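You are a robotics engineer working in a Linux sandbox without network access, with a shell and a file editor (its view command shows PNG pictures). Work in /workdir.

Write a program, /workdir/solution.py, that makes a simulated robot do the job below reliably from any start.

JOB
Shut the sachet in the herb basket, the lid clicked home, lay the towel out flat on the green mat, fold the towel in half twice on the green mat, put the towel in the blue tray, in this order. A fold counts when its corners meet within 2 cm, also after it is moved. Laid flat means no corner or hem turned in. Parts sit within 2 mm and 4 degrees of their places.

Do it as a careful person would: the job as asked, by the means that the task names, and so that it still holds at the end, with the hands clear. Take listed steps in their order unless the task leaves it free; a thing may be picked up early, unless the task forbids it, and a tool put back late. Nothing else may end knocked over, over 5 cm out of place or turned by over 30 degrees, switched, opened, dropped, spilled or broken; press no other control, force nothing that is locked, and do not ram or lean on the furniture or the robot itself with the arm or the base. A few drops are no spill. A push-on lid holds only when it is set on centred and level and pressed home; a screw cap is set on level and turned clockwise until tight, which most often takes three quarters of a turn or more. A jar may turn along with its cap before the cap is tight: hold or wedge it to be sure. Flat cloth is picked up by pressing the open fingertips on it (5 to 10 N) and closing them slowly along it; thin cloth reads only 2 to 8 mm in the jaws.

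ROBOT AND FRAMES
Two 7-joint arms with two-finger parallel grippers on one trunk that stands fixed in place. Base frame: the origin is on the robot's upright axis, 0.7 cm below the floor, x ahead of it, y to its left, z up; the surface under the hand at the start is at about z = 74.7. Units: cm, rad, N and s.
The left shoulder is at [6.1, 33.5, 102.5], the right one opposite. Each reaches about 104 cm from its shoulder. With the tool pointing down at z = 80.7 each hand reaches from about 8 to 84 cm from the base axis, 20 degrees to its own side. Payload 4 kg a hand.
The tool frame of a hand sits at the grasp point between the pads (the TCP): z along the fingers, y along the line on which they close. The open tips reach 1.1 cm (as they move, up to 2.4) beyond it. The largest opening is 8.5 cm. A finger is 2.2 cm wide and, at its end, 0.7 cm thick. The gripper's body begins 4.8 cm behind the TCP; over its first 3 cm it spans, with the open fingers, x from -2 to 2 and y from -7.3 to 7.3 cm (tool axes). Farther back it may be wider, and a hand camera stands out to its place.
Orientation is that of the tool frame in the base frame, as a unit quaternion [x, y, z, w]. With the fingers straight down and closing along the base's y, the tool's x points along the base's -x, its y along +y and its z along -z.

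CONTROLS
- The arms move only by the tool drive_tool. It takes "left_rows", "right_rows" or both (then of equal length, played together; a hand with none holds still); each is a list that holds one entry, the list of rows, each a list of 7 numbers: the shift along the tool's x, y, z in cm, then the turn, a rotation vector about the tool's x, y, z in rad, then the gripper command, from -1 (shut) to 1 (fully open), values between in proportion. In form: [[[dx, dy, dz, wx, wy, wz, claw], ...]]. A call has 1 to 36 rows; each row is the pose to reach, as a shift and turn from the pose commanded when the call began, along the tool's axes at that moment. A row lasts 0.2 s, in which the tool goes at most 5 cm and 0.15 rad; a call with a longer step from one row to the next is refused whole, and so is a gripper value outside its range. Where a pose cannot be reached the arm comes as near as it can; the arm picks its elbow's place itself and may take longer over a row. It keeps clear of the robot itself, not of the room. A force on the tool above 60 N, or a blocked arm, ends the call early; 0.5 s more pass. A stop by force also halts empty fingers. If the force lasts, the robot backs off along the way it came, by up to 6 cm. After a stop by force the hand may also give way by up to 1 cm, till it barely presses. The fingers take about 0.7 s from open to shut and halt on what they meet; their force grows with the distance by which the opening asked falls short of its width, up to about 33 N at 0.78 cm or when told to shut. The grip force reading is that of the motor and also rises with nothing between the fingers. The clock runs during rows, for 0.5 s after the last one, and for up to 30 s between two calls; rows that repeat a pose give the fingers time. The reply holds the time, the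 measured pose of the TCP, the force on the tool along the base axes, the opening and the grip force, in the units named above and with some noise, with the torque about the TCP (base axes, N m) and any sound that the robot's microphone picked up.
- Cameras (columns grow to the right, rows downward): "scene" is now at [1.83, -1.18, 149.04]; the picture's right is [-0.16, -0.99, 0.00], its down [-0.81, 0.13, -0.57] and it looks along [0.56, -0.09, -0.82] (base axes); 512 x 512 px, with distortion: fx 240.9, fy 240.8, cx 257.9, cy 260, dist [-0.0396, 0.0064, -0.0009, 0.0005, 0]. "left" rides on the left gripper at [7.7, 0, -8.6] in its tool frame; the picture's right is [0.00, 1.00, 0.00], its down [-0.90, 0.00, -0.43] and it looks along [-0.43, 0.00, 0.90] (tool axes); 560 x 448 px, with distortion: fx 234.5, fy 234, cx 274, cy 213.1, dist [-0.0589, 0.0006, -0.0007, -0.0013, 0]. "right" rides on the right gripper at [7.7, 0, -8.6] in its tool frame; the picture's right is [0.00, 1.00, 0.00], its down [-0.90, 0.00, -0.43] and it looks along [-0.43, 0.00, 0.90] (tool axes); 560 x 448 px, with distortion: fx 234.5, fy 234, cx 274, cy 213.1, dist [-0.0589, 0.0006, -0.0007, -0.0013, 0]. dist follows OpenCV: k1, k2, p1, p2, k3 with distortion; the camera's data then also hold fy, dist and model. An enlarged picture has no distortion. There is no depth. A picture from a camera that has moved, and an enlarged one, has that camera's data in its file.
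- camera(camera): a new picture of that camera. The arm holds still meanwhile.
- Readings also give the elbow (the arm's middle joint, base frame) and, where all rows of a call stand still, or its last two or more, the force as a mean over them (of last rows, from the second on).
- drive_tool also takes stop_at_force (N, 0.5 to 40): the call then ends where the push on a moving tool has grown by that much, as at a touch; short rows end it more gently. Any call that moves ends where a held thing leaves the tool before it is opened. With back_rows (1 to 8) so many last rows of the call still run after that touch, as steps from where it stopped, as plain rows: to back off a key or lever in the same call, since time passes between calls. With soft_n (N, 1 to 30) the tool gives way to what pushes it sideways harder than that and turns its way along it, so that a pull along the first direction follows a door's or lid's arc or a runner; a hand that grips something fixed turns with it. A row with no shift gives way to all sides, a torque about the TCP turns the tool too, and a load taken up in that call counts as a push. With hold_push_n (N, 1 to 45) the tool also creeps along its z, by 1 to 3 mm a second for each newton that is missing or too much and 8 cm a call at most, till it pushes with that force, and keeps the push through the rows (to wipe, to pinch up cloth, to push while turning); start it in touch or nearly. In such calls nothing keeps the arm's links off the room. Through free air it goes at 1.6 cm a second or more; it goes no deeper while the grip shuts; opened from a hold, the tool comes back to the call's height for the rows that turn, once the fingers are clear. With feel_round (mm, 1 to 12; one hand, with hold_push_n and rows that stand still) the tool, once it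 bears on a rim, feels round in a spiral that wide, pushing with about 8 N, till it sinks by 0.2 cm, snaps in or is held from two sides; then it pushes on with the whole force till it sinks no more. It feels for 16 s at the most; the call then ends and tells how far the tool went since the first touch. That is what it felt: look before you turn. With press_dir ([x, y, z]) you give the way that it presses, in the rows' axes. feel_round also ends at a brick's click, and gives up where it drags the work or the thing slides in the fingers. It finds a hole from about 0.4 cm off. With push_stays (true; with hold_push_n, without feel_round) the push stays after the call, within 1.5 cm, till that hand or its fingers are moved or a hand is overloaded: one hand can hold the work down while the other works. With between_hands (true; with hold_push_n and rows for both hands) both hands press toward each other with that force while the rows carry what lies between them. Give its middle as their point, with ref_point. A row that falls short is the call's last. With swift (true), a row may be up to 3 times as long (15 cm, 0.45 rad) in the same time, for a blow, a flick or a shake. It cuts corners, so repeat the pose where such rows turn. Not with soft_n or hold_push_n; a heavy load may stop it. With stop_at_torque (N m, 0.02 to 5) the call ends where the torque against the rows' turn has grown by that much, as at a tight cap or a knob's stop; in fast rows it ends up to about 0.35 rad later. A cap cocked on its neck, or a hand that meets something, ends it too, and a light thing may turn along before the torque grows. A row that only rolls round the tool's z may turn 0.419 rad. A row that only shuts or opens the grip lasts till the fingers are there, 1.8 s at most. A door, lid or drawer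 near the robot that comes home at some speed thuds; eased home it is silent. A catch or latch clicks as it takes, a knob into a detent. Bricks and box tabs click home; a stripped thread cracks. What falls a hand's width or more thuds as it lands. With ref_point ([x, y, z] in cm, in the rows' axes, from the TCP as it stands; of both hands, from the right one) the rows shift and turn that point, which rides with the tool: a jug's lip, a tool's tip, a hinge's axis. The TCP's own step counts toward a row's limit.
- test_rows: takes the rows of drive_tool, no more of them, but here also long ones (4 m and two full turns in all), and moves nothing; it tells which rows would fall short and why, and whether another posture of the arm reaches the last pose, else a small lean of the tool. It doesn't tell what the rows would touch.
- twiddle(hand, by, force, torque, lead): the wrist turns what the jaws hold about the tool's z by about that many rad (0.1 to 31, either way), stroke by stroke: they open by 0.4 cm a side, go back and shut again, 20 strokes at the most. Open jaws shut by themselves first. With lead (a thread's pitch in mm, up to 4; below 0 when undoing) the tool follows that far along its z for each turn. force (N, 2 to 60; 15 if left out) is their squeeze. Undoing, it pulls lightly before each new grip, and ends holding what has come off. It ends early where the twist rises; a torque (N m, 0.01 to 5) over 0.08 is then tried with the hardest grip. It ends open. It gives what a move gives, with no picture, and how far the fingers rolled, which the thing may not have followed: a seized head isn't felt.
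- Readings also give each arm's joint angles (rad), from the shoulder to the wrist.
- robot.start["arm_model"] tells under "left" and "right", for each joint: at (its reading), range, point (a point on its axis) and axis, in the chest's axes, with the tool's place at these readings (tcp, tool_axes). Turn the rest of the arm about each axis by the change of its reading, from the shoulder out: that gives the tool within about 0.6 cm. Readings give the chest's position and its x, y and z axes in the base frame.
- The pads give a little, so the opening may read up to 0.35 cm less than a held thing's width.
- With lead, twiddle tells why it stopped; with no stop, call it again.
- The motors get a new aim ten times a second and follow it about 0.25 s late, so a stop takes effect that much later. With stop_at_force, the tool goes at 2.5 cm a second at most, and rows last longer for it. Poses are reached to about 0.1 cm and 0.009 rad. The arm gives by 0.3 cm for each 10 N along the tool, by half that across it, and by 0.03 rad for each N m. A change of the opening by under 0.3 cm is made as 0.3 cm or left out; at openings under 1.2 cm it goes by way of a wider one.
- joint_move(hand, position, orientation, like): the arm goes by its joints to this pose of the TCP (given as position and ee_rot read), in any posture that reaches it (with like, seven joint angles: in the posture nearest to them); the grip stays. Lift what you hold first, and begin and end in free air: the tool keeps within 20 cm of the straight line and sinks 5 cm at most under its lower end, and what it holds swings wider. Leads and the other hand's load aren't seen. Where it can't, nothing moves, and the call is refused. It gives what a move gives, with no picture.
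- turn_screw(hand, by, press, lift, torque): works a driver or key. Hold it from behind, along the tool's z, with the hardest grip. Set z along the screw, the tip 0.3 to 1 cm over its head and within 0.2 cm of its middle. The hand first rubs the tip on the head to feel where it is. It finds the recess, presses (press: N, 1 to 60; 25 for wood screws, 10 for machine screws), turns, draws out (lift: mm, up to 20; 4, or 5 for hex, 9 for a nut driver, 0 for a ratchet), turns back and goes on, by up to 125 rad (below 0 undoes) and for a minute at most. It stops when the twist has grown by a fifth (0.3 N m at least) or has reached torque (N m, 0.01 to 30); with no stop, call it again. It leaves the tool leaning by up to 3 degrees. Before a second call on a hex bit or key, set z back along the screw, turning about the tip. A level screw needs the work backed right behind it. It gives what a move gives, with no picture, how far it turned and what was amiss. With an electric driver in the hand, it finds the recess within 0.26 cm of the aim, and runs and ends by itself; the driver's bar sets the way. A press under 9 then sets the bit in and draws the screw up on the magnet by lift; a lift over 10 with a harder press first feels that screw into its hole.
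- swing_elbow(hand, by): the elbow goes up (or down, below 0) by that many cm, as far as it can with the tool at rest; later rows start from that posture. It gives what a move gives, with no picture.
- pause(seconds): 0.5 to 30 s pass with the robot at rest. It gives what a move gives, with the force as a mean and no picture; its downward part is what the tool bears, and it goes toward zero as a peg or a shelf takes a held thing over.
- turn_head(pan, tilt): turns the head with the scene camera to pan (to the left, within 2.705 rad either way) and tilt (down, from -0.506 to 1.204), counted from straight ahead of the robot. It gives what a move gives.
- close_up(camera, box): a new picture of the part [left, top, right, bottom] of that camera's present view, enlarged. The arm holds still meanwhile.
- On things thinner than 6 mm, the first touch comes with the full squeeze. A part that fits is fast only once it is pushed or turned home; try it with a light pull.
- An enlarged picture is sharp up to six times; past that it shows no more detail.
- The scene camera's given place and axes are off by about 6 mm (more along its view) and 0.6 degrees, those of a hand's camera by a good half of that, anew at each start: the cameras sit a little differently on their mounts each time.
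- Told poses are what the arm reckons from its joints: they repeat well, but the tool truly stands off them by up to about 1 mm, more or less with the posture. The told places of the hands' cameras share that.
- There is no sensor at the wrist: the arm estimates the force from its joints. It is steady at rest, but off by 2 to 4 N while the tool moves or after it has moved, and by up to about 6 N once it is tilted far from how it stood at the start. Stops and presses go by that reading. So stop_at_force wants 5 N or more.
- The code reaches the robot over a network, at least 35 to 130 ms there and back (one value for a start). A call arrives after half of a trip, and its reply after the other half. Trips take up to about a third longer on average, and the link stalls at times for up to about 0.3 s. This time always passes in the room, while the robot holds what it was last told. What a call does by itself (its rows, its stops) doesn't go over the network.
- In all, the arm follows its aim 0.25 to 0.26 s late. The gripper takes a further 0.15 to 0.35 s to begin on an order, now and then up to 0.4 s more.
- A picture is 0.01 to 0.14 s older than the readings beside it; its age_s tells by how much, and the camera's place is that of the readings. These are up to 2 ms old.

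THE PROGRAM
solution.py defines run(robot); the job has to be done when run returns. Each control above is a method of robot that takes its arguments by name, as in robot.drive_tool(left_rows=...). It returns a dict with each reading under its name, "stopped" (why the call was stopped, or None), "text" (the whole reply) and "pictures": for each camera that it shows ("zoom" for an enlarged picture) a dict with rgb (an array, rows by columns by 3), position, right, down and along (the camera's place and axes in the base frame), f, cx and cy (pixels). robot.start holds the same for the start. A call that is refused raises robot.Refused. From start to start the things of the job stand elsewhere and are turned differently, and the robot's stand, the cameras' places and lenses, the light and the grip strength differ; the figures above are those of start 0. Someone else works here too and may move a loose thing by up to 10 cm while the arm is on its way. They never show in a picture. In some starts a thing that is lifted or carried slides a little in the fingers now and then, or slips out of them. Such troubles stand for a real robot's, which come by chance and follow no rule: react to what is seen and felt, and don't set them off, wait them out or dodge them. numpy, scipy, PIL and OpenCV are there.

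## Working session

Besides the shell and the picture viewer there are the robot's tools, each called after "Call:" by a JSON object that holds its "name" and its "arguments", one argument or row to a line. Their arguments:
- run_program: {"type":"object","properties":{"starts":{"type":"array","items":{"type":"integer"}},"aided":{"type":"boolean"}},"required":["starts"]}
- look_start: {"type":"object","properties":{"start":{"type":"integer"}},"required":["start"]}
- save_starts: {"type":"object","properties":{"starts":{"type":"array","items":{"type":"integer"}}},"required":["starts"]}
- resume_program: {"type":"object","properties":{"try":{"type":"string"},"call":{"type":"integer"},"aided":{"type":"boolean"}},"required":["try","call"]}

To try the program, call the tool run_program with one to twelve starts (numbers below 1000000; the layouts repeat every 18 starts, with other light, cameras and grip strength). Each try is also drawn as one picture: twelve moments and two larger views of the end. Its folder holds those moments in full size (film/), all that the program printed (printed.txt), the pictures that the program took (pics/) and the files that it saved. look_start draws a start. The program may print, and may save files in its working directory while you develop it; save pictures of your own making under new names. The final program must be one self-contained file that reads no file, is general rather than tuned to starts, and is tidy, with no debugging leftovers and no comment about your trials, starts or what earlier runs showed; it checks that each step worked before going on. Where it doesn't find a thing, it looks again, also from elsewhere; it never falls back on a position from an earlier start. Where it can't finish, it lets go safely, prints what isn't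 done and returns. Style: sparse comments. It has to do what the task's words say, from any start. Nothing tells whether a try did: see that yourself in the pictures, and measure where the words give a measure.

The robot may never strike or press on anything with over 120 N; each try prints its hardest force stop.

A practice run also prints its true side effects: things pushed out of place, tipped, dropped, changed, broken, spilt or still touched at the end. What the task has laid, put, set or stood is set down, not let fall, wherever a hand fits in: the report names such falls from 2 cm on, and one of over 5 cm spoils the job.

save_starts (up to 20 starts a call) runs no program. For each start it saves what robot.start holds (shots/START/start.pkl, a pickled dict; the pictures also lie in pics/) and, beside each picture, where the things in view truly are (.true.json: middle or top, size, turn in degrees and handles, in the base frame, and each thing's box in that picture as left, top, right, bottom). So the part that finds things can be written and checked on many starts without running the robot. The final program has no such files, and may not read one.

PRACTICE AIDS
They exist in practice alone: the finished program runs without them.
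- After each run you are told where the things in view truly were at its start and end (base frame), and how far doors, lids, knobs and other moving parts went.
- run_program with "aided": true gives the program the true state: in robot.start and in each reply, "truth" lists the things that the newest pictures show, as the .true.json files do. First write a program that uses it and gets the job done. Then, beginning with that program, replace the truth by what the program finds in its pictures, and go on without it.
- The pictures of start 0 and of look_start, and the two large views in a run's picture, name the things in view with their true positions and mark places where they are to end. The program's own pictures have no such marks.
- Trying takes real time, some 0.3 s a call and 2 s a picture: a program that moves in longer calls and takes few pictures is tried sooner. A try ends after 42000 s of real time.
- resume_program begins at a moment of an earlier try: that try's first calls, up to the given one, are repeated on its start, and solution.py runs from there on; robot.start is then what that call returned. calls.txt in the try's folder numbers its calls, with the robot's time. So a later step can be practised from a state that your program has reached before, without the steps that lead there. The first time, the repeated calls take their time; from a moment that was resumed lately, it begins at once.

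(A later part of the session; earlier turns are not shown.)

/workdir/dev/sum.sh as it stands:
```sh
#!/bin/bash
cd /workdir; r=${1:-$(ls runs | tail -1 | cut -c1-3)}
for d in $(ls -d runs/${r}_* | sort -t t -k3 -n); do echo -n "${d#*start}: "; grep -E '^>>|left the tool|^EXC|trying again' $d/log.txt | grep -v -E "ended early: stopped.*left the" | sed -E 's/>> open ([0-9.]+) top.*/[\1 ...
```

Call:
{"name": "run_program", "arguments": {
  "starts": [0,1,2,4,5,7,10,11,13,15],
  "aided": true
}}

```text
start 0: the program ran to its end; ended at 401 s after 188 calls; force stops 0; side effects: face towel is still touched; picture: runs/042_start0/film.png
truly, at the start (base frame, cm): herb sachet middle [60.9, -36.9, 76.7], turned -93.0 degrees; basket lid middle [61.1, -29.1, 76.5], turned -93.0 degrees; towel middle [52.4, 12.3, 77.1], its own corners [[62.6, 17.8, 77.7], [58.8, 6.2, 75.0], [58.5, 8.2, 75.6], [40.7, 23.3, 75.0]], 26% lying open; green mat top [67.2, -9.9, 74.7], turned -93.0 degrees; return tray top [48.0, -36.0, 75.1], turned -93.0 degrees; blue tray middle [48.0, -36.0, 76.5], turned -93.0 degrees; herb basket middle [60.8, -44.3, 77.3], turned -93.0 degrees
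truly, at the end (base frame, cm): herb sachet middle [60.9, -36.9, 76.7], turned -93.0 degrees; basket lid middle [61.1, -29.1, 76.5], turned -93.0 degrees; towel middle [60.1, 8.5, 75.5], its own corners [[42.0, 4.8, 75.2], [64.0, -10.5, 75.0], [51.4, 10.9, 75.7], [63.5, 30.6, 74.8]], 56% lying open; green mat top [67.2, -9.9, 74.7], turned -93.0 degrees; return tray top [48.0, -36.0, 75.1], turned -93.0 degrees; blue tray middle [48.0, -36.0, 76.5], turned -93.0 degrees
EXC TimeoutError() [('lay_out', 939), ('g', 1118), ('take', 855), ('drive', 239), ('call', 1098)]
real 1303

start 1: the program ran to its end; ended at 402 s after 167 calls; force stops 0; side effects: none; picture: runs/042_start1/film.png
truly, at the start (base frame, cm): herb sachet middle [33.9, -28.2, 76.1], turned 101.0 degrees; basket lid middle [35.7, -35.8, 75.9], turned 101.0 degrees; towel middle [43.0, 25.1, 76.2], its own corners [[53.8, 22.5, 74.6], [47.9, 16.4, 74.4], [45.1, 18.1, 76.0], [43.7, 36.5, 74.4]], 27% lying open; green mat top [61.9, -2.5, 74.1], turned -92.0 degrees; return tray top [46.7, -25.9, 74.5], turned 101.0 degrees; blue tray middle [46.7, -25.9, 75.9], turned 101.0 degrees; herb basket middle [32.3, -21.0, 76.7], turned 101.0 degrees
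truly, at the end (base frame, cm): herb sachet middle [33.9, -28.2, 76.1], turned 101.0 degrees; basket lid middle [35.7, -35.8, 75.9], turned 101.0 degrees; towel middle [54.5, 18.2, 74.7], its own corners [[51.6, 27.5, 74.4], [60.4, 41.9, 75.3], [33.3, 14.3, 74.4], [53.7, -6.7, 74.9]], 73% lying open; green mat top [61.9, -2.5, 74.1], turned -92.0 degrees; return tray top [46.7, -25.9, 74.5], turned 101.0 degrees; herb basket middle [32.3, -21.0, 76.7], turned 101.0 degrees; blue tray middle [46.7, -25.9, 75.9], turned 101.0 degrees; pump head middle [54.6, -80.0, 80.9], turned -92.0 degrees
#40 t=96.8 | L [46.88, 1.99, 126.84] F[0.6, 1.1, 0.8] o=0.4 g=43.8 left hand out of reach, approached as far as the arm can: row 25 (row 25: joint 6 at its end (1 is at the shoulder); short by 0.8 cm and 0.07 rad)
#41 t=97.7 | L [46.89, 2.08, 126.74] F[1.3, 1.4, -0.1] o=0.4 g=44.3 left hand out of reach, approached as far as the arm can: row 1 (row 1: joint 6 at its end (1 is at the shoulder); short by 0.3 cm and 0.07 rad)
EXC TimeoutError() [('g', 1118), ('survey', 782), ('scene_views', 530), ('look', 272), ('call', 1098)]
real 1302

start 2: the program ran to its end; ended at 395 s after 175 calls; force stops 0; side effects: face towel is still touched; picture: runs/042_start2/film.png
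truly, at the start (base frame, cm): herb sachet middle [55.7, -39.2, 76.4], turned -91.0 degrees; basket lid middle [55.6, -31.4, 76.1], turned -91.0 degrees; towel middle [41.4, 19.8, 76.5], its own corners [[53.0, 18.3, 74.8], [46.6, 11.0, 74.7], [43.9, 13.1, 77.2], [40.5, 34.1, 74.6]], 27% lying open; green mat top [61.2, -12.0, 74.4], turned -91.0 degrees; return tray top [42.7, -38.7, 74.8], turned -91.0 degrees; blue tray middle [42.7, -38.7, 76.1], turned -91.0 degrees; herb basket middle [55.7, -46.6, 77.0], turned -91.0 degrees
truly, at the end (base frame, cm): herb sachet middle [55.7, -39.2, 76.4], turned -91.0 degrees; basket lid middle [55.6, -31.4, 76.1], turned -91.0 degrees; towel middle [51.2, 8.5, 75.1], its own corners [[65.0, -11.7, 74.7], [38.1, -9.7, 75.5], [41.5, 29.4, 76.1], [61.8, 27.5, 74.9]], 81% lying open; green mat top [61.2, -12.0, 74.4], turned -91.0 degrees; return tray top [42.7, -38.7, 74.8], turned -91.0 degrees; blue tray middle [42.7, -38.7, 76.1], turned -91.0 degrees; herb basket middle [55.7, -46.6, 77.0], turned -91.0 degrees
EXC TimeoutError() [('g', 1118), ('release', 870), ('grip', 269), ('drive', 239), ('call', 1098)]
real 1326

start 4: the program ran to its end; ended at 408 s after 173 calls; force stops 0; side effects: face towel is still touched; picture: runs/042_start4/film.png
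truly, at the start (base frame, cm): herb sachet middle [60.4, -33.5, 76.7], turned -103.0 degrees; basket lid middle [62.0, -25.9, 76.4], turned -103.0 degrees; towel middle [59.0, 21.9, 77.0], its own corners [[70.1, 23.7, 77.0], [65.2, 14.4, 75.0], [65.2, 15.7, 75.5], [53.0, 33.9, 75.0]], 25% lying open; green mat top [71.5, -8.1, 74.7], turned -103.0 degrees; return tray top [47.8, -30.3, 75.1], turned -103.0 degrees; blue tray middle [47.8, -30.3, 76.4], turned -103.0 degrees; herb basket middle [58.9, -40.8, 77.3], turned -103.0 degrees
truly, at the end (base frame, cm): herb sachet middle [60.4, -33.5, 76.7], turned -103.0 degrees; basket lid middle [62.0, -25.9, 76.4], turned -103.0 degrees; towel middle [55.8, 10.4, 75.0], its own corners [[73.8, 27.3, 75.2], [47.0, 31.2, 77.8], [39.4, -6.4, 75.9], [65.8, -11.4, 76.2]], 97% lying open; green mat top [71.5, -8.1, 74.7], turned -103.0 degrees; return tray top [47.8, -30.3, 75.1], turned -103.0 degrees; blue tray middle [47.8, -30.3, 76.4], turned -103.0 degrees; herb basket middle [58.9, -40.8, 77.3], turned -103.0 degrees
EXC TimeoutError() [('g', 1118), ('release', 870), ('grip', 269), ('drive', 239), ('call', 1098)]
real 1315

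start 5: the program ran to its end; ended at 408 s after 177 calls; force stops 0; side effects: none; picture: runs/042_start5/film.png
truly, at the start (base frame, cm): herb sachet middle [65.0, -36.1, 76.5], turned -7.0 degrees; basket lid middle [57.3, -35.3, 76.2], turned -7.0 degrees; towel middle [41.6, 4.1, 76.8], its own corners [[51.3, 8.1, 75.5], [48.9, -1.1, 74.8], [48.0, 0.7, 77.5], [35.2, 16.4, 75.1]], 24% lying open; green mat top [70.6, -17.7, 74.5], turned -76.0 degrees; return tray top [63.2, -48.9, 74.9], turned -7.0 degrees; blue tray middle [63.2, -48.9, 76.2], turned -7.0 degrees; herb basket middle [72.4, -36.8, 77.1], turned -7.0 degrees
truly, at the end (base frame, cm): herb sachet middle [65.0, -36.1, 76.5], turned -7.0 degrees; basket lid middle [57.3, -35.3, 76.2], turned -7.0 degrees; towel middle [52.7, 6.3, 75.4], its own corners [[59.3, 4.3, 74.8], [47.5, -13.6, 74.8], [58.2, 12.7, 74.8], [57.3, 29.8, 75.3]], 59% lying open; green mat top [70.6, -17.7, 74.5], turned -76.0 degrees; return tray top [63.2, -48.9, 74.9], turned -7.0 degrees; herb basket middle [72.4, -36.8, 77.1], turned -7.0 degrees; blue tray middle [63.2, -48.9, 76.2], turned -7.0 degrees
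#43 t=89.6 | L [56.07, -1.28, 93.09] F[0.6, 1.2, 0.7] o=0.0 g=22.9 stopped in row 6 (left hand): the held thing left the tool
EXC TimeoutError() [('inspect', 841), ('g', 1118), ('corner_near', 793), ('look', 272), ('call', 1098)]
real 1302

start 7: the program ran to its end; ended at 381 s after 180 calls; force stops 0; side effects: face towel is still touched; picture: runs/042_start7/film.png
truly, at the start (base frame, cm): herb sachet middle [67.3, -38.3, 76.3], turned -97.0 degrees; basket lid middle [68.0, -30.5, 76.1], turned -97.0 degrees; towel middle [52.1, 21.5, 76.6], its own corners [[63.2, 23.1, 74.6], [58.0, 14.1, 74.6], [57.4, 16.6, 79.3], [47.1, 34.4, 74.6]], 26% lying open; green mat top [67.0, -8.7, 74.3], turned -85.0 degrees; return tray top [54.4, -36.5, 74.7], turned -97.0 degrees; blue tray middle [54.4, -36.5, 76.1], turned -97.0 degrees; herb basket middle [66.6, -45.6, 76.9], turned -97.0 degrees
truly, at the end (base frame, cm): herb sachet middle [67.3, -38.3, 76.3], turned -97.0 degrees; basket lid middle [68.0, -30.5, 76.1], turned -97.0 degrees; towel middle [53.3, 10.0, 74.8], its own corners [[65.6, -11.3, 74.6], [38.9, -8.2, 75.3], [42.9, 31.0, 75.6], [69.6, 28.1, 74.6]], 97% lying open; green mat top [67.0, -8.7, 74.3], turned -85.0 degrees; return tray top [54.4, -36.5, 74.7], turned -97.0 degrees; blue tray middle [54.4, -36.5, 76.1], turned -97.0 degrees
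EXC TimeoutError() [('g', 1118), ('release', 870), ('grip', 269), ('drive', 239), ('call', 1098)]
real 1315

start 10: the program ran to its end; ended at 390 s after 174 calls; force stops 0; side effects: face towel is still touched; picture: runs/042_start10/film.png
truly, at the start (base frame, cm): herb sachet middle [68.1, -17.1, 76.5], turned -79.0 degrees; basket lid middle [66.4, -9.5, 76.3], turned -79.0 degrees; towel middle [49.7, 31.7, 76.7], its own corners [[61.1, 35.8, 74.8], [57.0, 25.4, 74.8], [54.9, 27.5, 76.5], [44.2, 45.5, 74.8]], 26% lying open; green mat top [67.7, 10.6, 74.5], turned -79.0 degrees; return tray top [55.3, -19.4, 74.9], turned -79.0 degrees; blue tray middle [55.3, -19.4, 76.3], turned -79.0 degrees; herb basket middle [69.8, -24.3, 77.1], turned -79.0 degrees
truly, at the end (base frame, cm): herb sachet middle [68.1, -17.1, 76.5], turned -79.0 degrees; basket lid middle [66.4, -9.5, 76.3], turned -79.0 degrees; towel middle [50.4, 22.3, 74.8], its own corners [[36.1, 2.7, 76.6], [64.6, 2.5, 75.5], [64.9, 42.2, 75.0], [35.5, 41.8, 74.8]], 100% lying open; green mat top [67.7, 10.6, 74.5], turned -79.0 degrees; return tray top [55.3, -19.4, 74.9], turned -79.0 degrees; blue tray middle [55.3, -19.4, 76.3], turned -79.0 degrees; herb basket middle [69.8, -24.3, 77.1], turned -79.0 degrees
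#42 t=102.5 | L [61.98, 38.57, 77.77] F[-0.4, 0.4, -1.9] o=0.0 g=12.6 | R [62.09, 5.37, 77.85] F[-0.3, 0.3, 1.9] o=0.61 g=8.5 stopped in row 26 (left hand): the held thing left the tool
EXC TimeoutError() [('g', 1118), ('release', 872), ('move', 256), ('drive', 239), ('call', 1098)]
real 1302

start 11: the program ran to its end; ended at 404 s after 186 calls; force stops 0; side effects: none; picture: runs/042_start11/film.png
truly, at the start (base frame, cm): herb sachet middle [51.7, -45.1, 76.5], turned -167.0 degrees; basket lid middle [59.3, -43.2, 76.2], turned -167.0 degrees; towel middle [46.3, 14.5, 76.8], its own corners [[56.4, 17.2, 76.7], [52.5, 8.0, 74.8], [53.3, 10.6, 75.7], [37.1, 27.1, 74.8]], 24% lying open; green mat top [61.7, -6.3, 74.5], turned -86.0 degrees; return tray top [49.1, -32.3, 74.9], turned -167.0 degrees; blue tray middle [49.1, -32.3, 76.2], turned -167.0 degrees; herb basket middle [44.5, -46.9, 77.1], turned -167.0 degrees
truly, at the end (base frame, cm): herb sachet middle [51.7, -45.1, 76.5], turned -167.0 degrees; basket lid middle [59.3, -43.2, 76.2], turned -167.0 degrees; towel middle [53.3, 21.2, 76.0], its own corners [[57.4, 43.4, 75.6], [47.8, 24.7, 75.1], [53.3, -1.2, 74.8], [48.3, 18.3, 74.8]], 43% lying open; green mat top [61.7, -6.3, 74.5], turned -86.0 degrees; return tray top [49.1, -32.3, 74.9], turned -167.0 degrees; herb basket middle [44.5, -46.9, 77.1], turned -167.0 degrees; blue tray middle [49.1, -32.3, 76.2], turned -167.0 degrees
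#39 t=93.9 | L [52.92, 2.08, 125.61] F[0.8, -0.4, 0.6] o=0.61 g=4.3 left hand out of reach, approached as far as the arm can: row 30 (row 30: joint 6 at its end (1 is at the shoulder); short by 1.8 cm and 0.07 rad)
#42 t=105.1 | L [49.93, 7.38, 89.73] F[1.1, -0.8, -1.1] o=5.31 g=0.0 left hand out of reach, approached as far as the arm can: row 10 (row 10: joint 4 at its end (1 is at the shoulder); short by 1.9 cm and 0.087 rad)
EXC TimeoutError() [('g', 1118), ('survey', 782), ('scene_views', 530), ('look', 272), ('call', 1098)]
real 1301

start 13: the program ran to its end; ended at 382 s after 167 calls; force stops 0; side effects: face towel is still touched; picture: runs/042_start13/film.png
truly, at the start (base frame, cm): herb sachet middle [68.4, -33.6, 76.5], turned -80.0 degrees; basket lid middle [66.8, -26.0, 76.3], turned -80.0 degrees; towel middle [50.2, 15.4, 76.6], its own corners [[62.0, 16.5, 74.8], [57.1, 8.3, 74.8], [53.9, 9.2, 76.1], [47.0, 27.8, 74.8]], 28% lying open; green mat top [68.5, -5.8, 74.5], turned -80.0 degrees; return tray top [55.6, -35.6, 74.9], turned -80.0 degrees; blue tray middle [55.6, -35.6, 76.3], turned -80.0 degrees
truly, at the end (base frame, cm): herb sachet middle [68.4, -33.6, 76.5], turned -80.0 degrees; basket lid middle [66.8, -26.0, 76.3], turned -80.0 degrees; towel middle [54.4, 9.7, 74.8], its own corners [[39.9, 29.8, 74.8], [67.4, 25.6, 74.7], [68.7, -10.0, 74.8], [39.5, -9.6, 74.8]], 98% lying open; green mat top [68.5, -5.8, 74.5], turned -80.0 degrees; return tray top [55.6, -35.6, 74.9], turned -80.0 degrees; blue tray middle [55.6, -35.6, 76.3], turned -80.0 degrees
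EXC TimeoutError() [('g', 1118), ('take', 856), ('grip', 269), ('drive', 239), ('call', 1098)]
real 1302

start 15: the program ran to its end; ended at 438 s after 194 calls; force stops 0; side effects: face towel is still touched; picture: runs/042_start15/film.png
truly, at the start (base frame, cm): herb sachet middle [35.4, -50.6, 75.0], turned 122.0 degrees; basket lid middle [39.7, -57.1, 74.8], turned 122.0 degrees; towel middle [50.2, 9.6, 75.1], its own corners [[61.2, 8.2, 73.3], [55.7, 1.6, 73.3], [52.6, 2.2, 74.6], [49.3, 23.2, 73.3]], 27% lying open; green mat top [62.4, -17.6, 73.0], turned -92.0 degrees; return tray top [46.6, -44.0, 73.4], turned 122.0 degrees; blue tray middle [46.6, -44.0, 74.8], turned 122.0 degrees; herb basket middle [31.3, -44.4, 75.6], turned 122.0 degrees
truly, at the end (base frame, cm): herb sachet middle [35.4, -50.6, 75.0], turned 122.0 degrees; basket lid middle [39.7, -57.1, 74.8], turned 122.0 degrees; towel middle [54.1, 7.1, 74.4], its own corners [[59.0, 29.3, 75.1], [48.3, 8.0, 74.7], [54.2, -15.0, 73.3], [48.8, 5.4, 73.3]], 41% lying open; green mat top [62.4, -17.6, 73.0], turned -92.0 degrees; return tray top [46.6, -44.0, 73.4], turned 122.0 degrees; herb basket middle [31.3, -44.4, 75.6], turned 122.0 degrees; blue tray middle [46.6, -44.0, 74.8], turned 122.0 degrees
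EXC TimeoutError() [('g', 1118), ('release', 870), ('grip', 269), ('drive', 239), ('call', 1098)]
real 1332
```

```bash
cd /workdir && dev/sum.sh | sed 's/EXC Timeout.*//'; grep -c ^home runs/042*/log.txt | cut -d: -f2 | tr '\n' ' '
```

```text
0: DIAG 4.5 [0.26] l3 [0.47] l3 r1 [0.65] l2 r1 [0.99] l0 [0.47] l0 r2 [0.63] l0 r3 [1.0] l2 [0.41] l2 r0 [0.48] l2 r1 [0.98] l3 [0.38] l3 r1+4.4 [0.56] l3+2.6 r0 
1: DIAG 7.0 [0.27] l2+9.8 [0.42] l0 a move ended early: out of reach [0.25] l0 [0.35] l2 EMPTY [0.36] l2 [0.42] l0+10.6 [0.36] l2 [0.45] l2 r0 [0.68] l3 r0 [1.0] l1 [0.52] l1 r3 
2: DIAG 4.5 [0.27] l2+10.0 [0.45] l2+7.9 r0 [0.55] l1 [0.47] l1 r3+7.8 [0.76] l0 r3 [1.0] l1 [0.5] l1 r3 [0.63] l0 r3 [0.99] l2 [0.4] l2 r0 [0.45] l2 r1 
4: DIAG 7.0 [0.25] l3 [0.44] l3 r0 [0.5] l3 r0 [0.55] l1 [0.35] l3+8.7 [0.49] l1 [0.66] l1 r3 [0.72] l1 r2 [0.99] l0 [0.54] l0 r2 [0.67] l1 r2 
5: DIAG 7.0 [0.24] l0 [0.4] l2 SLIP [0.39] l0 [0.39] l2+8.0 [0.32] l0 [0.51] l0 r2 [0.72] l0 r3 [1.0] l1 [0.37] l3+8.3 [0.35] l0+8.5 [0.46] l3 [0.59] 
7: DIAG 7.0 [0.26] l1+10.0 [0.5] l0 [0.45] l0 r2 [0.57] l2 [0.34] l2 r0 EMPTY [0.33] l0 [0.45] l2+4.7 [0.48] l2+4.1 r0 EMPTY [0.51] l2 [0.47] l2 r0+4.8 [0.64] l2 r1 
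10: DIAG 7.0 [0.26] l3 [0.5] l3 r1+7.4 SLIP [0.63] l3 [0.49] l3 r1 [0.71] l3 r0 [1.0] l2 [0.59] l2 r0 [0.68] l3 r0 [1.0] l2 [0.51] l2 r0 [0.61] l3 r0 
11: DIAG 7.0 [0.24] l3 [0.38] l1+6.5 a move ended early: out of reach [0.25] l0+9.3 EMPTY [0.24] l0 EMPTY [0.24] l2+4.7 [0.34] l1+8.6 [0.39] l2 [0.38] l2 r0 EMPTY [0.38] l0 [0.35] l0 r2 [0.73] l1 r2 [0.99] l0 
13: DIAG 4.5 [0.28] l2+10.1 [0.48] l2+7.9 r0 [0.52] l2+6.7 [0.5] l2+7.4 r0 [0.52] l2+6.3 [0.42] l0+4.3 [0.4] l2+5.2 [0.49] l0 [0.43] l0 r2 [0.75] l0 r3 [1.0] l1 
15: DIAG 7.0 [0.27] l2+9.6 [0.39] l0 EMPTY [0.4] l3+12.3 [0.29] l2 [0.41] l0 [0.43] l0 r2 [0.73] l1 r2 [1.0] l3 [0.51] l3 r1 EMPTY [0.51] l1 [0.52] l1 r3 [0.72] l1 r2 [0.99] l0 
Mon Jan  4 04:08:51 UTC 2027
2 2 2 4 2 2 3 2 3 3 
```

```bash
cd /workdir && ls src dev && wc -l src/* && cat src/p1_core.py
```

```text
dev:
_cal.py
_p.py
b1.py
b2.py
b3.py
b4.py
base0.py
corn.py
dbg.py
det.py
dry.py
dry2.py
ds.pkl
ds.py
e1.py
e10.py
e11.py
e12.py
e13.py
e14.py
e15.py
e2.py
e3.py
e4.py
e5.py
e6.py
e7.py
e8.py
e9.py
fails.py
feat.py
hooks.py
lay.py
lint.py
masks.py
mk.sh
mont.py
pinches.py
rej.py
rep.py
res.sh
show.sh
sites.py
src_ctx3
sum.sh
t1.py
t2.py
t3.py
t4.py
tail.py
tl.py
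util.py

src:
p1_core.py
p2_vision.py
p3_basket.py
p4_towel.py
  285 src/p1_core.py
  208 src/p2_vision.py
  243 src/p3_basket.py
  349 src/p4_towel.py
 1085 total
"""Shuts the sachet in the herb basket, spreads the towel, folds it twice and lays it in the tray.

Lengths are in cm, angles in rad. A tool pose is the vector [x, y, z, yaw, lean x, lean y, opening]:
yaw is the heading of the camera's side, lean the way the fingers point, as an angle from straight down.
"""
import collections
import contextlib
import itertools

import cv2
import numpy as np
from scipy import ndimage
from scipy.optimize import least_squares
from scipy.spatial.transform import Rotation

PI = np.pi
UP = np.array([0.0, 0.0, 1.0])
SIDE = {"left": 1, "right": -1}
OTHER = {"left": "right", "right": "left"}
UPPER_ARM, FOREARM, HAND = 42.08, 31.43, 30.95
WIDE = 8.5


class Trouble(Exception):
    """A step went wrong and may be tried again."""


def persist(step, recover, times):
    for left in range(times - 1, -1, -1):
        try:
            return step()
        except Trouble as trouble:
            if not left:
                raise
            print(f"{trouble}; trying again")
        with contextlib.suppress(Trouble):
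            recover()


def norm(v):
    return float(np.linalg.norm(v))


def unit(v):
    return np.asarray(v, float) / max(norm(v), 1e-9)


def heading(v):
    return float(np.arctan2(v[1], v[0]))


def towards(angle):
    return np.array([np.cos(angle), np.sin(angle)])


def left_of(v):
    return np.array([-v[1], v[0]])


def wrap(angle, period=2 * PI):
    return (angle + period / 2) % period - period / 2


def at(xy, z):
    return np.array([xy[0], xy[1], z], float)


def pose(p, yaw, lean=(0, 0), opening=WIDE):
    return np.array([*p, yaw, *lean, opening], float)


def moved(q, shift=(0, 0, 0), opening=None):
    return np.array([*(q[:3] + shift), *q[3:6], q[6] if opening is None else opening])


def lean_matrix(lean):
    return Rotation.from_rotvec([lean[1], -lean[0], 0]).as_matrix()


def tool_axes(q):
    c, s = towards(q[3])
    return lean_matrix(q[4:6]) @ np.array([[c, s, 0], [s, -c, 0], [0, 0, -1]])


def tip_length(opening):
    """How far the fingertips reach beyond the TCP."""
    return 1.1 + 0.935 * (np.sqrt(5.715 ** 2 - (opening / 2 - 0.49) ** 2) - 4.3)


def tips_at(p, yaw, lean=(0, 0), opening=0.0):
    """The pose that has the point between the fingertips at p."""
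    q = pose(p, yaw, lean, opening)
    return moved(q, -tool_axes(q)[:, 2] * tip_length(opening))


def shoulder(hand):
    return np.array([6.1, 33.5 * SIDE[hand], 102.5])


def outward(hand, p):
    return unit(p[:2] - shoulder(hand)[:2])


def ease(hand, q):
    """Room left to the arm's nearest limit, roughly in rad; below 0 the pose is out of reach."""
    z = tool_axes(q)[:, 2]
    wrist = q[:3] - HAND * z - shoulder(hand)
    d = norm(wrist)
    if not 24.5 < d < 73:
        return min(d - 24.5, 73 - d) / 10
    bend = np.arccos((d * d + FOREARM ** 2 - UPPER_ARM ** 2) / (2 * d * FOREARM))
    slope = np.arcsin(wrist[2] / d) - bend
    forearm = at(unit(wrist[:2]) * np.cos(slope), np.sin(slope))
    return min(2.04 - np.arccos(np.clip(forearm @ z, -1, 1)), (d - 24.5) / 10, (73 - d) / 10,
               1.25 + SIDE[hand] * heading(wrist), 2.5 - abs(q[3] - heading(wrist)))


def least_lean(hand, points, yaw, lean=(0, 0), level=False):
    """The lean nearest the given one with which the fingertips reach all the points; level keeps both tips level."""
    out = outward(hand, np.mean(points, axis=0))
    if level:
        out = towards(yaw) * np.copysign(1, out @ towards(yaw))
    options = [lean + out * a for a in sorted(np.arange(-0.4, 1.1, 0.04), key=abs)]
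    rooms = []
    for option in options:
        rooms.append(min(ease(hand, tips_at(p, yaw, option)) for p in points))
        if rooms[-1] >= 0.08:
            return option
    return options[int(np.argmax(rooms))]


def reaching(hand, p, yaw, lean=(0, 0), opening=0.0):
    return tips_at(p, yaw, least_lean(hand, [p], yaw, lean), opening)


def over_view(q, place):
    """The pose shifted so that the hand's camera looks down on the place as steeply as its view allows."""
    camera, side = q[:3] + tool_axes(q) @ [7.7, 0, -8.6], towards(q[3])
    return moved(q, at(place[:2] + (1.5 + 20 * max(0, -q[4:6] @ side)) * side - camera[:2], 0))


class View:
    """A picture with its camera."""

    def __init__(self, picture, shift=0.0):
        self.rgb = np.asarray(picture["rgb"], np.uint8)
        self.origin = np.asarray(picture["position"], float) + shift
        self.axes = np.array([picture["right"], picture["down"], picture["along"]], float)
        self.focal = np.array([picture["f"], picture.get("fy") or picture["f"]])
        self.centre = np.array([picture["cx"], picture["cy"]])
        self.dist = np.zeros(5) if picture.get("dist") is None else np.asarray(picture["dist"], float)

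    def distort(self, xy):
        k1, k2, p1, p2, k3 = self.dist
        x, y = xy[..., 0], xy[..., 1]
        r2 = np.minimum(x * x + y * y, 4.0)
        g = 1 + r2 * (k1 + r2 * (k2 + r2 * k3))
        return np.stack([x * g + 2 * p1 * x * y + p2 * (r2 + 2 * x * x),
                         y * g + p1 * (r2 + 2 * y * y) + 2 * p2 * x * y], -1)

    def project(self, points):
        c = (np.asarray(points, float) - self.origin) @ self.axes.T
        return self.distort(c[..., :2] / np.maximum(c[..., 2:], 0.1)) * self.focal + self.centre

    def rays(self, pixels):
        seen = (np.asarray(pixels, float) - self.centre) / self.focal
        xy = seen
        for _ in range(8):
            xy = xy + seen - self.distort(xy)
        return xy @ self.axes[:2] + self.axes[2]

    def on_plane(self, pixels, z):
        rays = self.rays(pixels)
        return self.origin[:2] + rays[..., :2] * (z - self.origin[2]) / np.minimum(rays[..., 2:], -0.02)

    def sample(self, points):
        """Colours at a grid of points; black outside the picture."""
        return cv2.remap(self.rgb, self.project(points).astype(np.float32), None, cv2.INTER_LINEAR)


class Body:
    """The robot's arms and cameras."""

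    def __init__(self, robot):
        self.robot = robot
        self.state = robot.start
        self.asked = {hand: WIDE for hand in SIDE}
        self.mount_error = {camera: np.zeros(3) for camera in ("left", "right", "scene")}

    def call(self, control, **arguments):
        try:
            reply = getattr(self.robot, control)(**arguments)
        except self.robot.Refused as refusal:
            raise Trouble(f"{control} was refused: {refusal}")
        if "left_position" in reply:
            self.state = reply
        return reply

    def position(self, hand):
        return np.array(self.state[hand + "_position"], float)

    def axes(self, hand):
        return Rotation.from_quat(self.state[hand + "_ee_rot"]).as_matrix()

    def opening(self, hand):
        return self.state[hand + "_opening"]

    def joints(self, hand):
        return np.array(self.state[hand + "_joint angles"], float)

    def push(self, hand):
        return (self.state.get(hand + "_mean force") or self.state[hand + "_wrist_force"])[2]

    def heard(self, *sounds):
        return any(line.startswith("heard") and sound in line
                   for line in self.state["text"].splitlines() for sound in sounds)

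    def tips(self, hand):
        return self.position(hand) + self.axes(hand)[:, 2] * tip_length(self.opening(hand))

    def pose(self, hand):
        p, axes = self.position(hand), self.axes(hand)
        lean = unit(axes[:2, 2]) * np.arccos(np.clip(-axes[2, 2], -1, 1))
        ahead = heading(outward(hand, p - HAND * axes[:, 2]))
        yaw = ahead + wrap(heading(lean_matrix(lean).T @ axes[:, 0]) - ahead)
        return pose(p, yaw, lean, self.asked[hand])

    def drive(self, paths, **options):
        """Plays one pose a row for each hand; tells whether the robot stopped early."""
        for first in range(0, len(next(iter(paths.values()))), 36):
            rows = {}
            for hand, path in paths.items():
                p, back = self.position(hand), self.axes(hand).T
                part = path[first:first + 36]
                rows[hand + "_rows"] = [[
                    np.r_[back @ (q[:3] - p), Rotation.from_matrix(back @ tool_axes(q)).as_rotvec(),
                          np.clip(2 * q[6] / WIDE - 1, -1, 1)].tolist() for q in part]]
                self.asked[hand] = part[-1][6]
            if self.call("drive_tool", **rows, **options)["stopped"]:
                return True
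            for hand, path in paths.items():
                if not options and norm(self.position(hand) - path[first:first + 36][-1][:3]) > 1.5:
                    return True
        return False

    def move(self, ways, step=4.5, **options):
        """Takes the hands through their waypoints together, at most step cm a row."""
        now = {hand: self.pose(hand) for hand in ways}
        paths = {hand: [] for hand in ways}
        for aims in zip(*ways.values()):
            gaps = {hand: aim - now[hand] for hand, aim in zip(ways, aims)}
            n = 1 + int(max(max(norm(g[:3]) / step, (abs(g[3]) + norm(g[4:6])) / 0.14) for g in gaps.values()))
            for hand, gap in gaps.items():
                paths[hand] += [now[hand] + gap * (k + 1) / n for k in range(n)]
                now[hand] = now[hand] + gap
        stopped = self.drive(paths, **options)
        if options:
            return stopped
        if not self.state["stopped"] and 0.7 < max(norm(self.position(hand) - now[hand][:3]) for hand in now) < 4:
            stopped = self.drive({hand: [(self.pose(hand) + q) / 2, q] for hand, q in now.items()})
        if stopped:
            raise Trouble(f"a move ended early: {self.state['stopped'] or 'out of reach'}")
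        return False

    def go(self, hand, *way, **options):
        return self.move({hand: way}, **options)

    def grip(self, opening, *hands):
        self.drive({hand: [moved(self.pose(hand), opening=opening)] for hand in hands})

    def look(self, camera):
        picture = self.call("camera", camera=camera)["pictures"][camera]
        return self.view(camera, picture)

    def view(self, camera, picture):
        error = self.mount_error[camera]
        return View(picture, error if camera == "scene" else self.axes(camera) @ error)

    def zoom(self, camera, view, points):
        """A close-up of the part of the view that holds the points."""
        pixels, size = view.project(points), np.array(view.rgb.shape[1::-1])
        half = size / 2 * min(1.0, np.max(np.ptp(pixels, axis=0) / size))
        middle = np.clip((pixels.min(axis=0) + pixels.max(axis=0)) / 2, half, size - half)
        box = [int(v) for v in (*(middle - half), *(middle + half))]
        return self.view(camera, self.call("close_up", camera=camera, box=box)["pictures"]["zoom"])
```

```bash
cd /workdir && cat src/p2_vision.py
```

```text
TRAY_SIZE, TRAY_RIM, TRAY_FLOOR = np.array([36.0, 26.0]), 3.5, 0.4
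BASKET_HEIGHT, LID_SEAT = 4.4, 3.6
PROFILES = {  # (radius, height over the foot) of what makes a part's outline
    "sachet": [(1.4, 0.0), (1.83, 0.45), (1.83, 2.75), (1.4, 3.2)],
    "lid": [(2.8, 0.0), (2.8, 1.0), (0.8, 2.7)],
    "basket": [(2.15, 0.0), (2.77, 3.3), (2.77, 3.6), (2.45, 4.4)],
}
COMPASS = towards(np.linspace(0, 2 * PI, 48, endpoint=False)).T


def tints(rgb):
    logs = np.log(cv2.GaussianBlur(rgb.astype(np.float32), (0, 0), 0.8) + 6)
    return logs[..., 0] - logs[..., 1], logs[..., 2] - logs[..., 1]


def colours(rgb):
    """A mask for each thing's colour; the mat serves as the white balance."""
    red, blue = tints(rgb)
    mat = (red < -0.08) & (blue + red / 2 < -0.15) & (abs(blue - red - 0.05) < 0.25)
    light = np.median(rgb[..., 1])
    if mat.mean() > 0.05:
        light = np.median(rgb[..., 1][mat])
        red = red - np.clip(np.median(red[mat]) + 0.27, -0.12, 0.12)
        blue = blue - np.clip(np.median(blue[mat]) + 0.19, -0.12, 0.12)
    cool, green = blue - red, -blue - red / 2
    return {
        "mat": (abs(cool - 0.05) < 0.22) & (green > 0.18),
        "tray": (cool > 0.24) & (green < 0.13),
        "towel": (red > 0.12) & (blue > -0.11 - 0.15 * red) & (rgb[..., 0] > 0.9 * light),
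        "olive": (cool < -0.17) & (green > 0.22),
        "teal": (cool > 0.25) & (green > 0.13),
        "greenish": (cool > -0.1) & (green > 0.1) & (red < -0.1),
        "grey": (cool < 0.2) & (green < 0.19) & (red < 0.25),
        "not blue": cool < 0.07,
    }


def part_masks(name, masks):
    """Several masks for a part, as glare or its background may spoil one."""
    return {"sachet": [masks["olive"]], "lid": [masks["teal"], masks["greenish"]],
            "basket": [masks["grey"], masks["grey"] & masks["not blue"], masks["not blue"]]}[name]


def blobs(mask, speck=3):
    """Outer contours in pixels, the largest first."""
    kernel = cv2.getStructuringElement(cv2.MORPH_ELLIPSE, (speck, speck))
    mask = cv2.morphologyEx(cv2.medianBlur(np.uint8(mask), 3), cv2.MORPH_OPEN, kernel)
    contours, _ = cv2.findContours(mask, cv2.RETR_LIST, cv2.CHAIN_APPROX_NONE)
    outer = [c for c in contours if cv2.contourArea(c, True) < -20]
    return [c[:, 0].astype(float) for c in sorted(outer, key=cv2.contourArea, reverse=True)]


def area(polygon):
    return cv2.contourArea(np.float32(polygon))


def depth_in(polygon, p):
    return cv2.pointPolygonTest(np.float32(polygon), (float(p[0]), float(p[1])), True)


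def bounding_box(polygon):
    """Middle, long axis (leftward) and size of the smallest rectangle round the polygon."""
    middle, size, degrees = cv2.minAreaRect(np.float32(polygon))
    axis = towards(np.radians(degrees) + (PI / 2 if size[0] < size[1] else 0))
    return np.array(middle), axis * np.copysign(1, axis[1]), np.array(sorted(size, reverse=True))


def rectangle(middle, axis, size):
    return np.array([middle + axis * a * size[0] / 2 + left_of(axis) * b * size[1] / 2
                     for a, b in ((1, 1), (-1, 1), (-1, -1), (1, -1))])


def fit_solid(view, pixels, solid, guess):
    """Fits a convex solid's outline to a blob; gives its parameters and the misfit in cm."""
    seen = (pixels @ COMPASS.T).max(axis=0) + 0.4
    pixel = (solid(guess).mean(axis=0) - view.origin) @ view.axes[2] / view.focal[0]
    fit = least_squares(lambda x: (view.project(solid(x)) @ COMPASS.T).max(axis=0) - seen, guess,
                        loss="soft_l1", max_nfev=30)
    return fit.x, np.percentile(abs(fit.fun), 75) * abs(pixel)


def part_solid(name, foot):
    return np.concatenate([np.c_[COMPASS * r, np.full(len(COMPASS), h)] for r, h in PROFILES[name]]) + foot


def find_part(view, name, z, near, within, tolerance, any_height=False):
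    """The middle of the part's foot, or None."""
    radius, height = PROFILES[name][1]
    best, least = None, tolerance
    for pixels in itertools.chain(*(blobs(mask, 5)[:25] for mask in part_masks(name, colours(view.rgb)))):
        polygon = view.on_plane(pixels, z + height)
        middle = polygon.mean(axis=0)
        if norm(middle - near[:2]) < within and 0.5 < area(polygon) / (PI * radius ** 2) < 3.5:
            x, misfit = fit_solid(view, pixels, lambda x: part_solid(name, [*x, z][:3]),
                                  at(middle, z) if any_height else middle)
            if misfit < least:
                best, least = np.array([*x, z][:3]), misfit
    return best


def find_mat(view, z):
    polygons = [view.on_plane(p, z) for p in blobs(colours(view.rgb)["mat"], 5)[:6]]
    polygons = [p for p in polygons if area(p) > 150 and np.abs(p).max() < 150]
    if not polygons or area(polygons[0]) < 1500:
        return None
    return cv2.convexHull(np.float32(np.concatenate(polygons)))[:, 0].astype(float)


def find_tray(view, z, mat):
    """The tray's middle and long axis, or None."""
    def solid(x):
        return np.array([at(p, z + h) for p in rectangle(x[:2], towards(x[2]), TRAY_SIZE) for h in (0.3, TRAY_RIM)])

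    masks = colours(view.rgb)
    for pixels in blobs(ndimage.binary_closing(masks["tray"] | masks["teal"]))[:4]:
        middle, axis, size = bounding_box(view.on_plane(pixels, z + TRAY_RIM))
        if depth_in(mat, middle) > 0 and size[1] > 15:
            x, misfit = fit_solid(view, pixels, solid, np.array([*middle, heading(axis)]))
            if misfit < 1.5:
                return x[:2], towards(x[2])
    return None


def finger_outline(opening):
    """Points on the open fingertips' outline as the hand's camera sees it, in the tool's axes."""
    y, z = opening / 2, tip_length(opening)
    edges = [((0.83, y + 0.8, z - 0.5), (0.83, y + 0.8, z - 0.1)), ((0.83, y + 0.7, z), (0.83, y + 0.2, z)),
             ((0.7, y, z), (-0.7, y, z)), ((-1.07, y, z - 0.4), (-1.07, y, z - 2.2))]
    side = np.concatenate([np.linspace(a, b, 10) for a, b in edges])
    return np.concatenate([side, side * [1, -1, 1]])


def camera_offset(view, fingers):
    """How far the camera truly is from its told place, by where it sees the fingertips against the mat."""
    red, blue = tints(view.rgb)
    green = np.uint8(np.clip(-(red + blue) * 250 + 60, 0, 255))
    _, behind = cv2.threshold(cv2.medianBlur(green, 5), 0, 1, cv2.THRESH_OTSU)
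    field = ndimage.distance_transform_edt(behind) - ndimage.distance_transform_edt(1 - behind)
    field = ndimage.gaussian_filter(field - np.sign(field) / 2, 1)

    def misses(offset):
        u, v = view.project(fingers - offset).T
        return np.r_[ndimage.map_coordinates(field, [v, u], order=1, mode="nearest"), offset]

    fits = [least_squares(misses, guess, loss="soft_l1") for guess in itertools.product((-0.3, 0.3), repeat=3)]
    best = min(fits, key=lambda fit: fit.cost)
    return best.x if np.percentile(abs(best.fun), 75) < 3.5 else None


Corner = collections.namedtuple("Corner", "place inward angle flaw")


def find_towel(view, z, mat):
    """The towel's outline at height z, anticlockwise with a point every 2 mm, or None."""
    for pixels in blobs(colours(view.rgb)["towel"], 3)[:6]:
        outline = view.on_plane(pixels, z)
        if area(outline) > 10 and depth_in(mat, np.median(outline, axis=0)) > -3:
            outline = outline[::int(np.sign(cv2.contourArea(np.float32(outline), True)))]
            outline = ndimage.gaussian_filter1d(outline, 1, axis=0, mode="wrap")
            run = np.cumsum(np.linalg.norm(outline - np.roll(outline, 1, axis=0), axis=1))
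            return np.stack([np.interp(np.arange(0, run[-1], 0.2), run, v, period=run[-1]) for v in outline.T], -1)
    return None


def fit_line(points):
    """A point on the line, its direction along the points, and how far they stray from it."""
    middle = points.mean(axis=0)
    way = np.linalg.svd(points - middle, full_matrices=False)[2][0]
    return middle, way * np.copysign(1, way @ (points[-1] - points[0])), np.std(points @ left_of(way))


def corners_of(outline):
    """The outline's convex points; flaw grows as one looks less like a corner of the cloth."""
    back, ahead = (np.roll(outline, k, axis=0) - outline for k in (9, -9))
    angles = (np.arctan2(*back.T[::-1]) - np.arctan2(*ahead.T[::-1])) % (2 * PI)
    corners = []
    for i in np.flatnonzero((angles == ndimage.minimum_filter1d(angles, 15, mode="wrap")) & (angles < 2.5)):
        (p, a, bend_a), (q, b, bend_b) = (fit_line(outline.take(i + k * np.arange(3, 16), axis=0, mode="wrap"))
                                          for k in (-1, 1))
        angle, inward = np.arccos(np.clip(a @ b, -1, 1)), unit(a + b)
        tip = p + a * np.linalg.lstsq(np.c_[a, -b], q - p, rcond=None)[0][0]
        blunt = np.linalg.norm(outline - tip, axis=1).min()
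        flaw = max(angle - 1.6, 0) * 2 + max(1.3 - angle, 0) + blunt * np.sin(angle / 2) * 2 + (bend_a + bend_b) * 3
        corners.append(Corner(tip if norm(tip - outline[i]) < 0.8 else outline[i], inward, angle, flaw))
    return corners


def edges_of(corner):
    """The ways in which the outline leaves the corner, onward and back."""
    return [towards(heading(corner.inward) + side * min(corner.angle, 1.75) / 2) for side in (-1, 1)]


def bulge(outline, a, b):
    """How far the outline strays from the straight line on its way from a to b."""
    i, j = (np.argmin(np.linalg.norm(outline - p, axis=1)) for p in (a, b))
    return np.abs((np.roll(outline, -i, axis=0)[:(j - i) % len(outline) + 1] - a) @ left_of(unit(b - a))).max()


def quadrilateral(outline, size):
    """The near left, near right, far right and far left corner; None unless the outline is a rectangle of that size."""
    corners, box = corners_of(outline), bounding_box(outline)
    picks = [min(range(len(corners)), key=lambda k: norm(corners[k].place - p), default=None) for p in rectangle(*box)]
    if len(set(picks)) < 4 or abs(box[2] - size).max() > 2.5:
        return None
    quad = [corners[k] for k in picks]
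    return quad if all(bulge(outline, a.place, b.place) < 1.8 for a, b in zip(quad, quad[1:] + quad[:1])) else None
```

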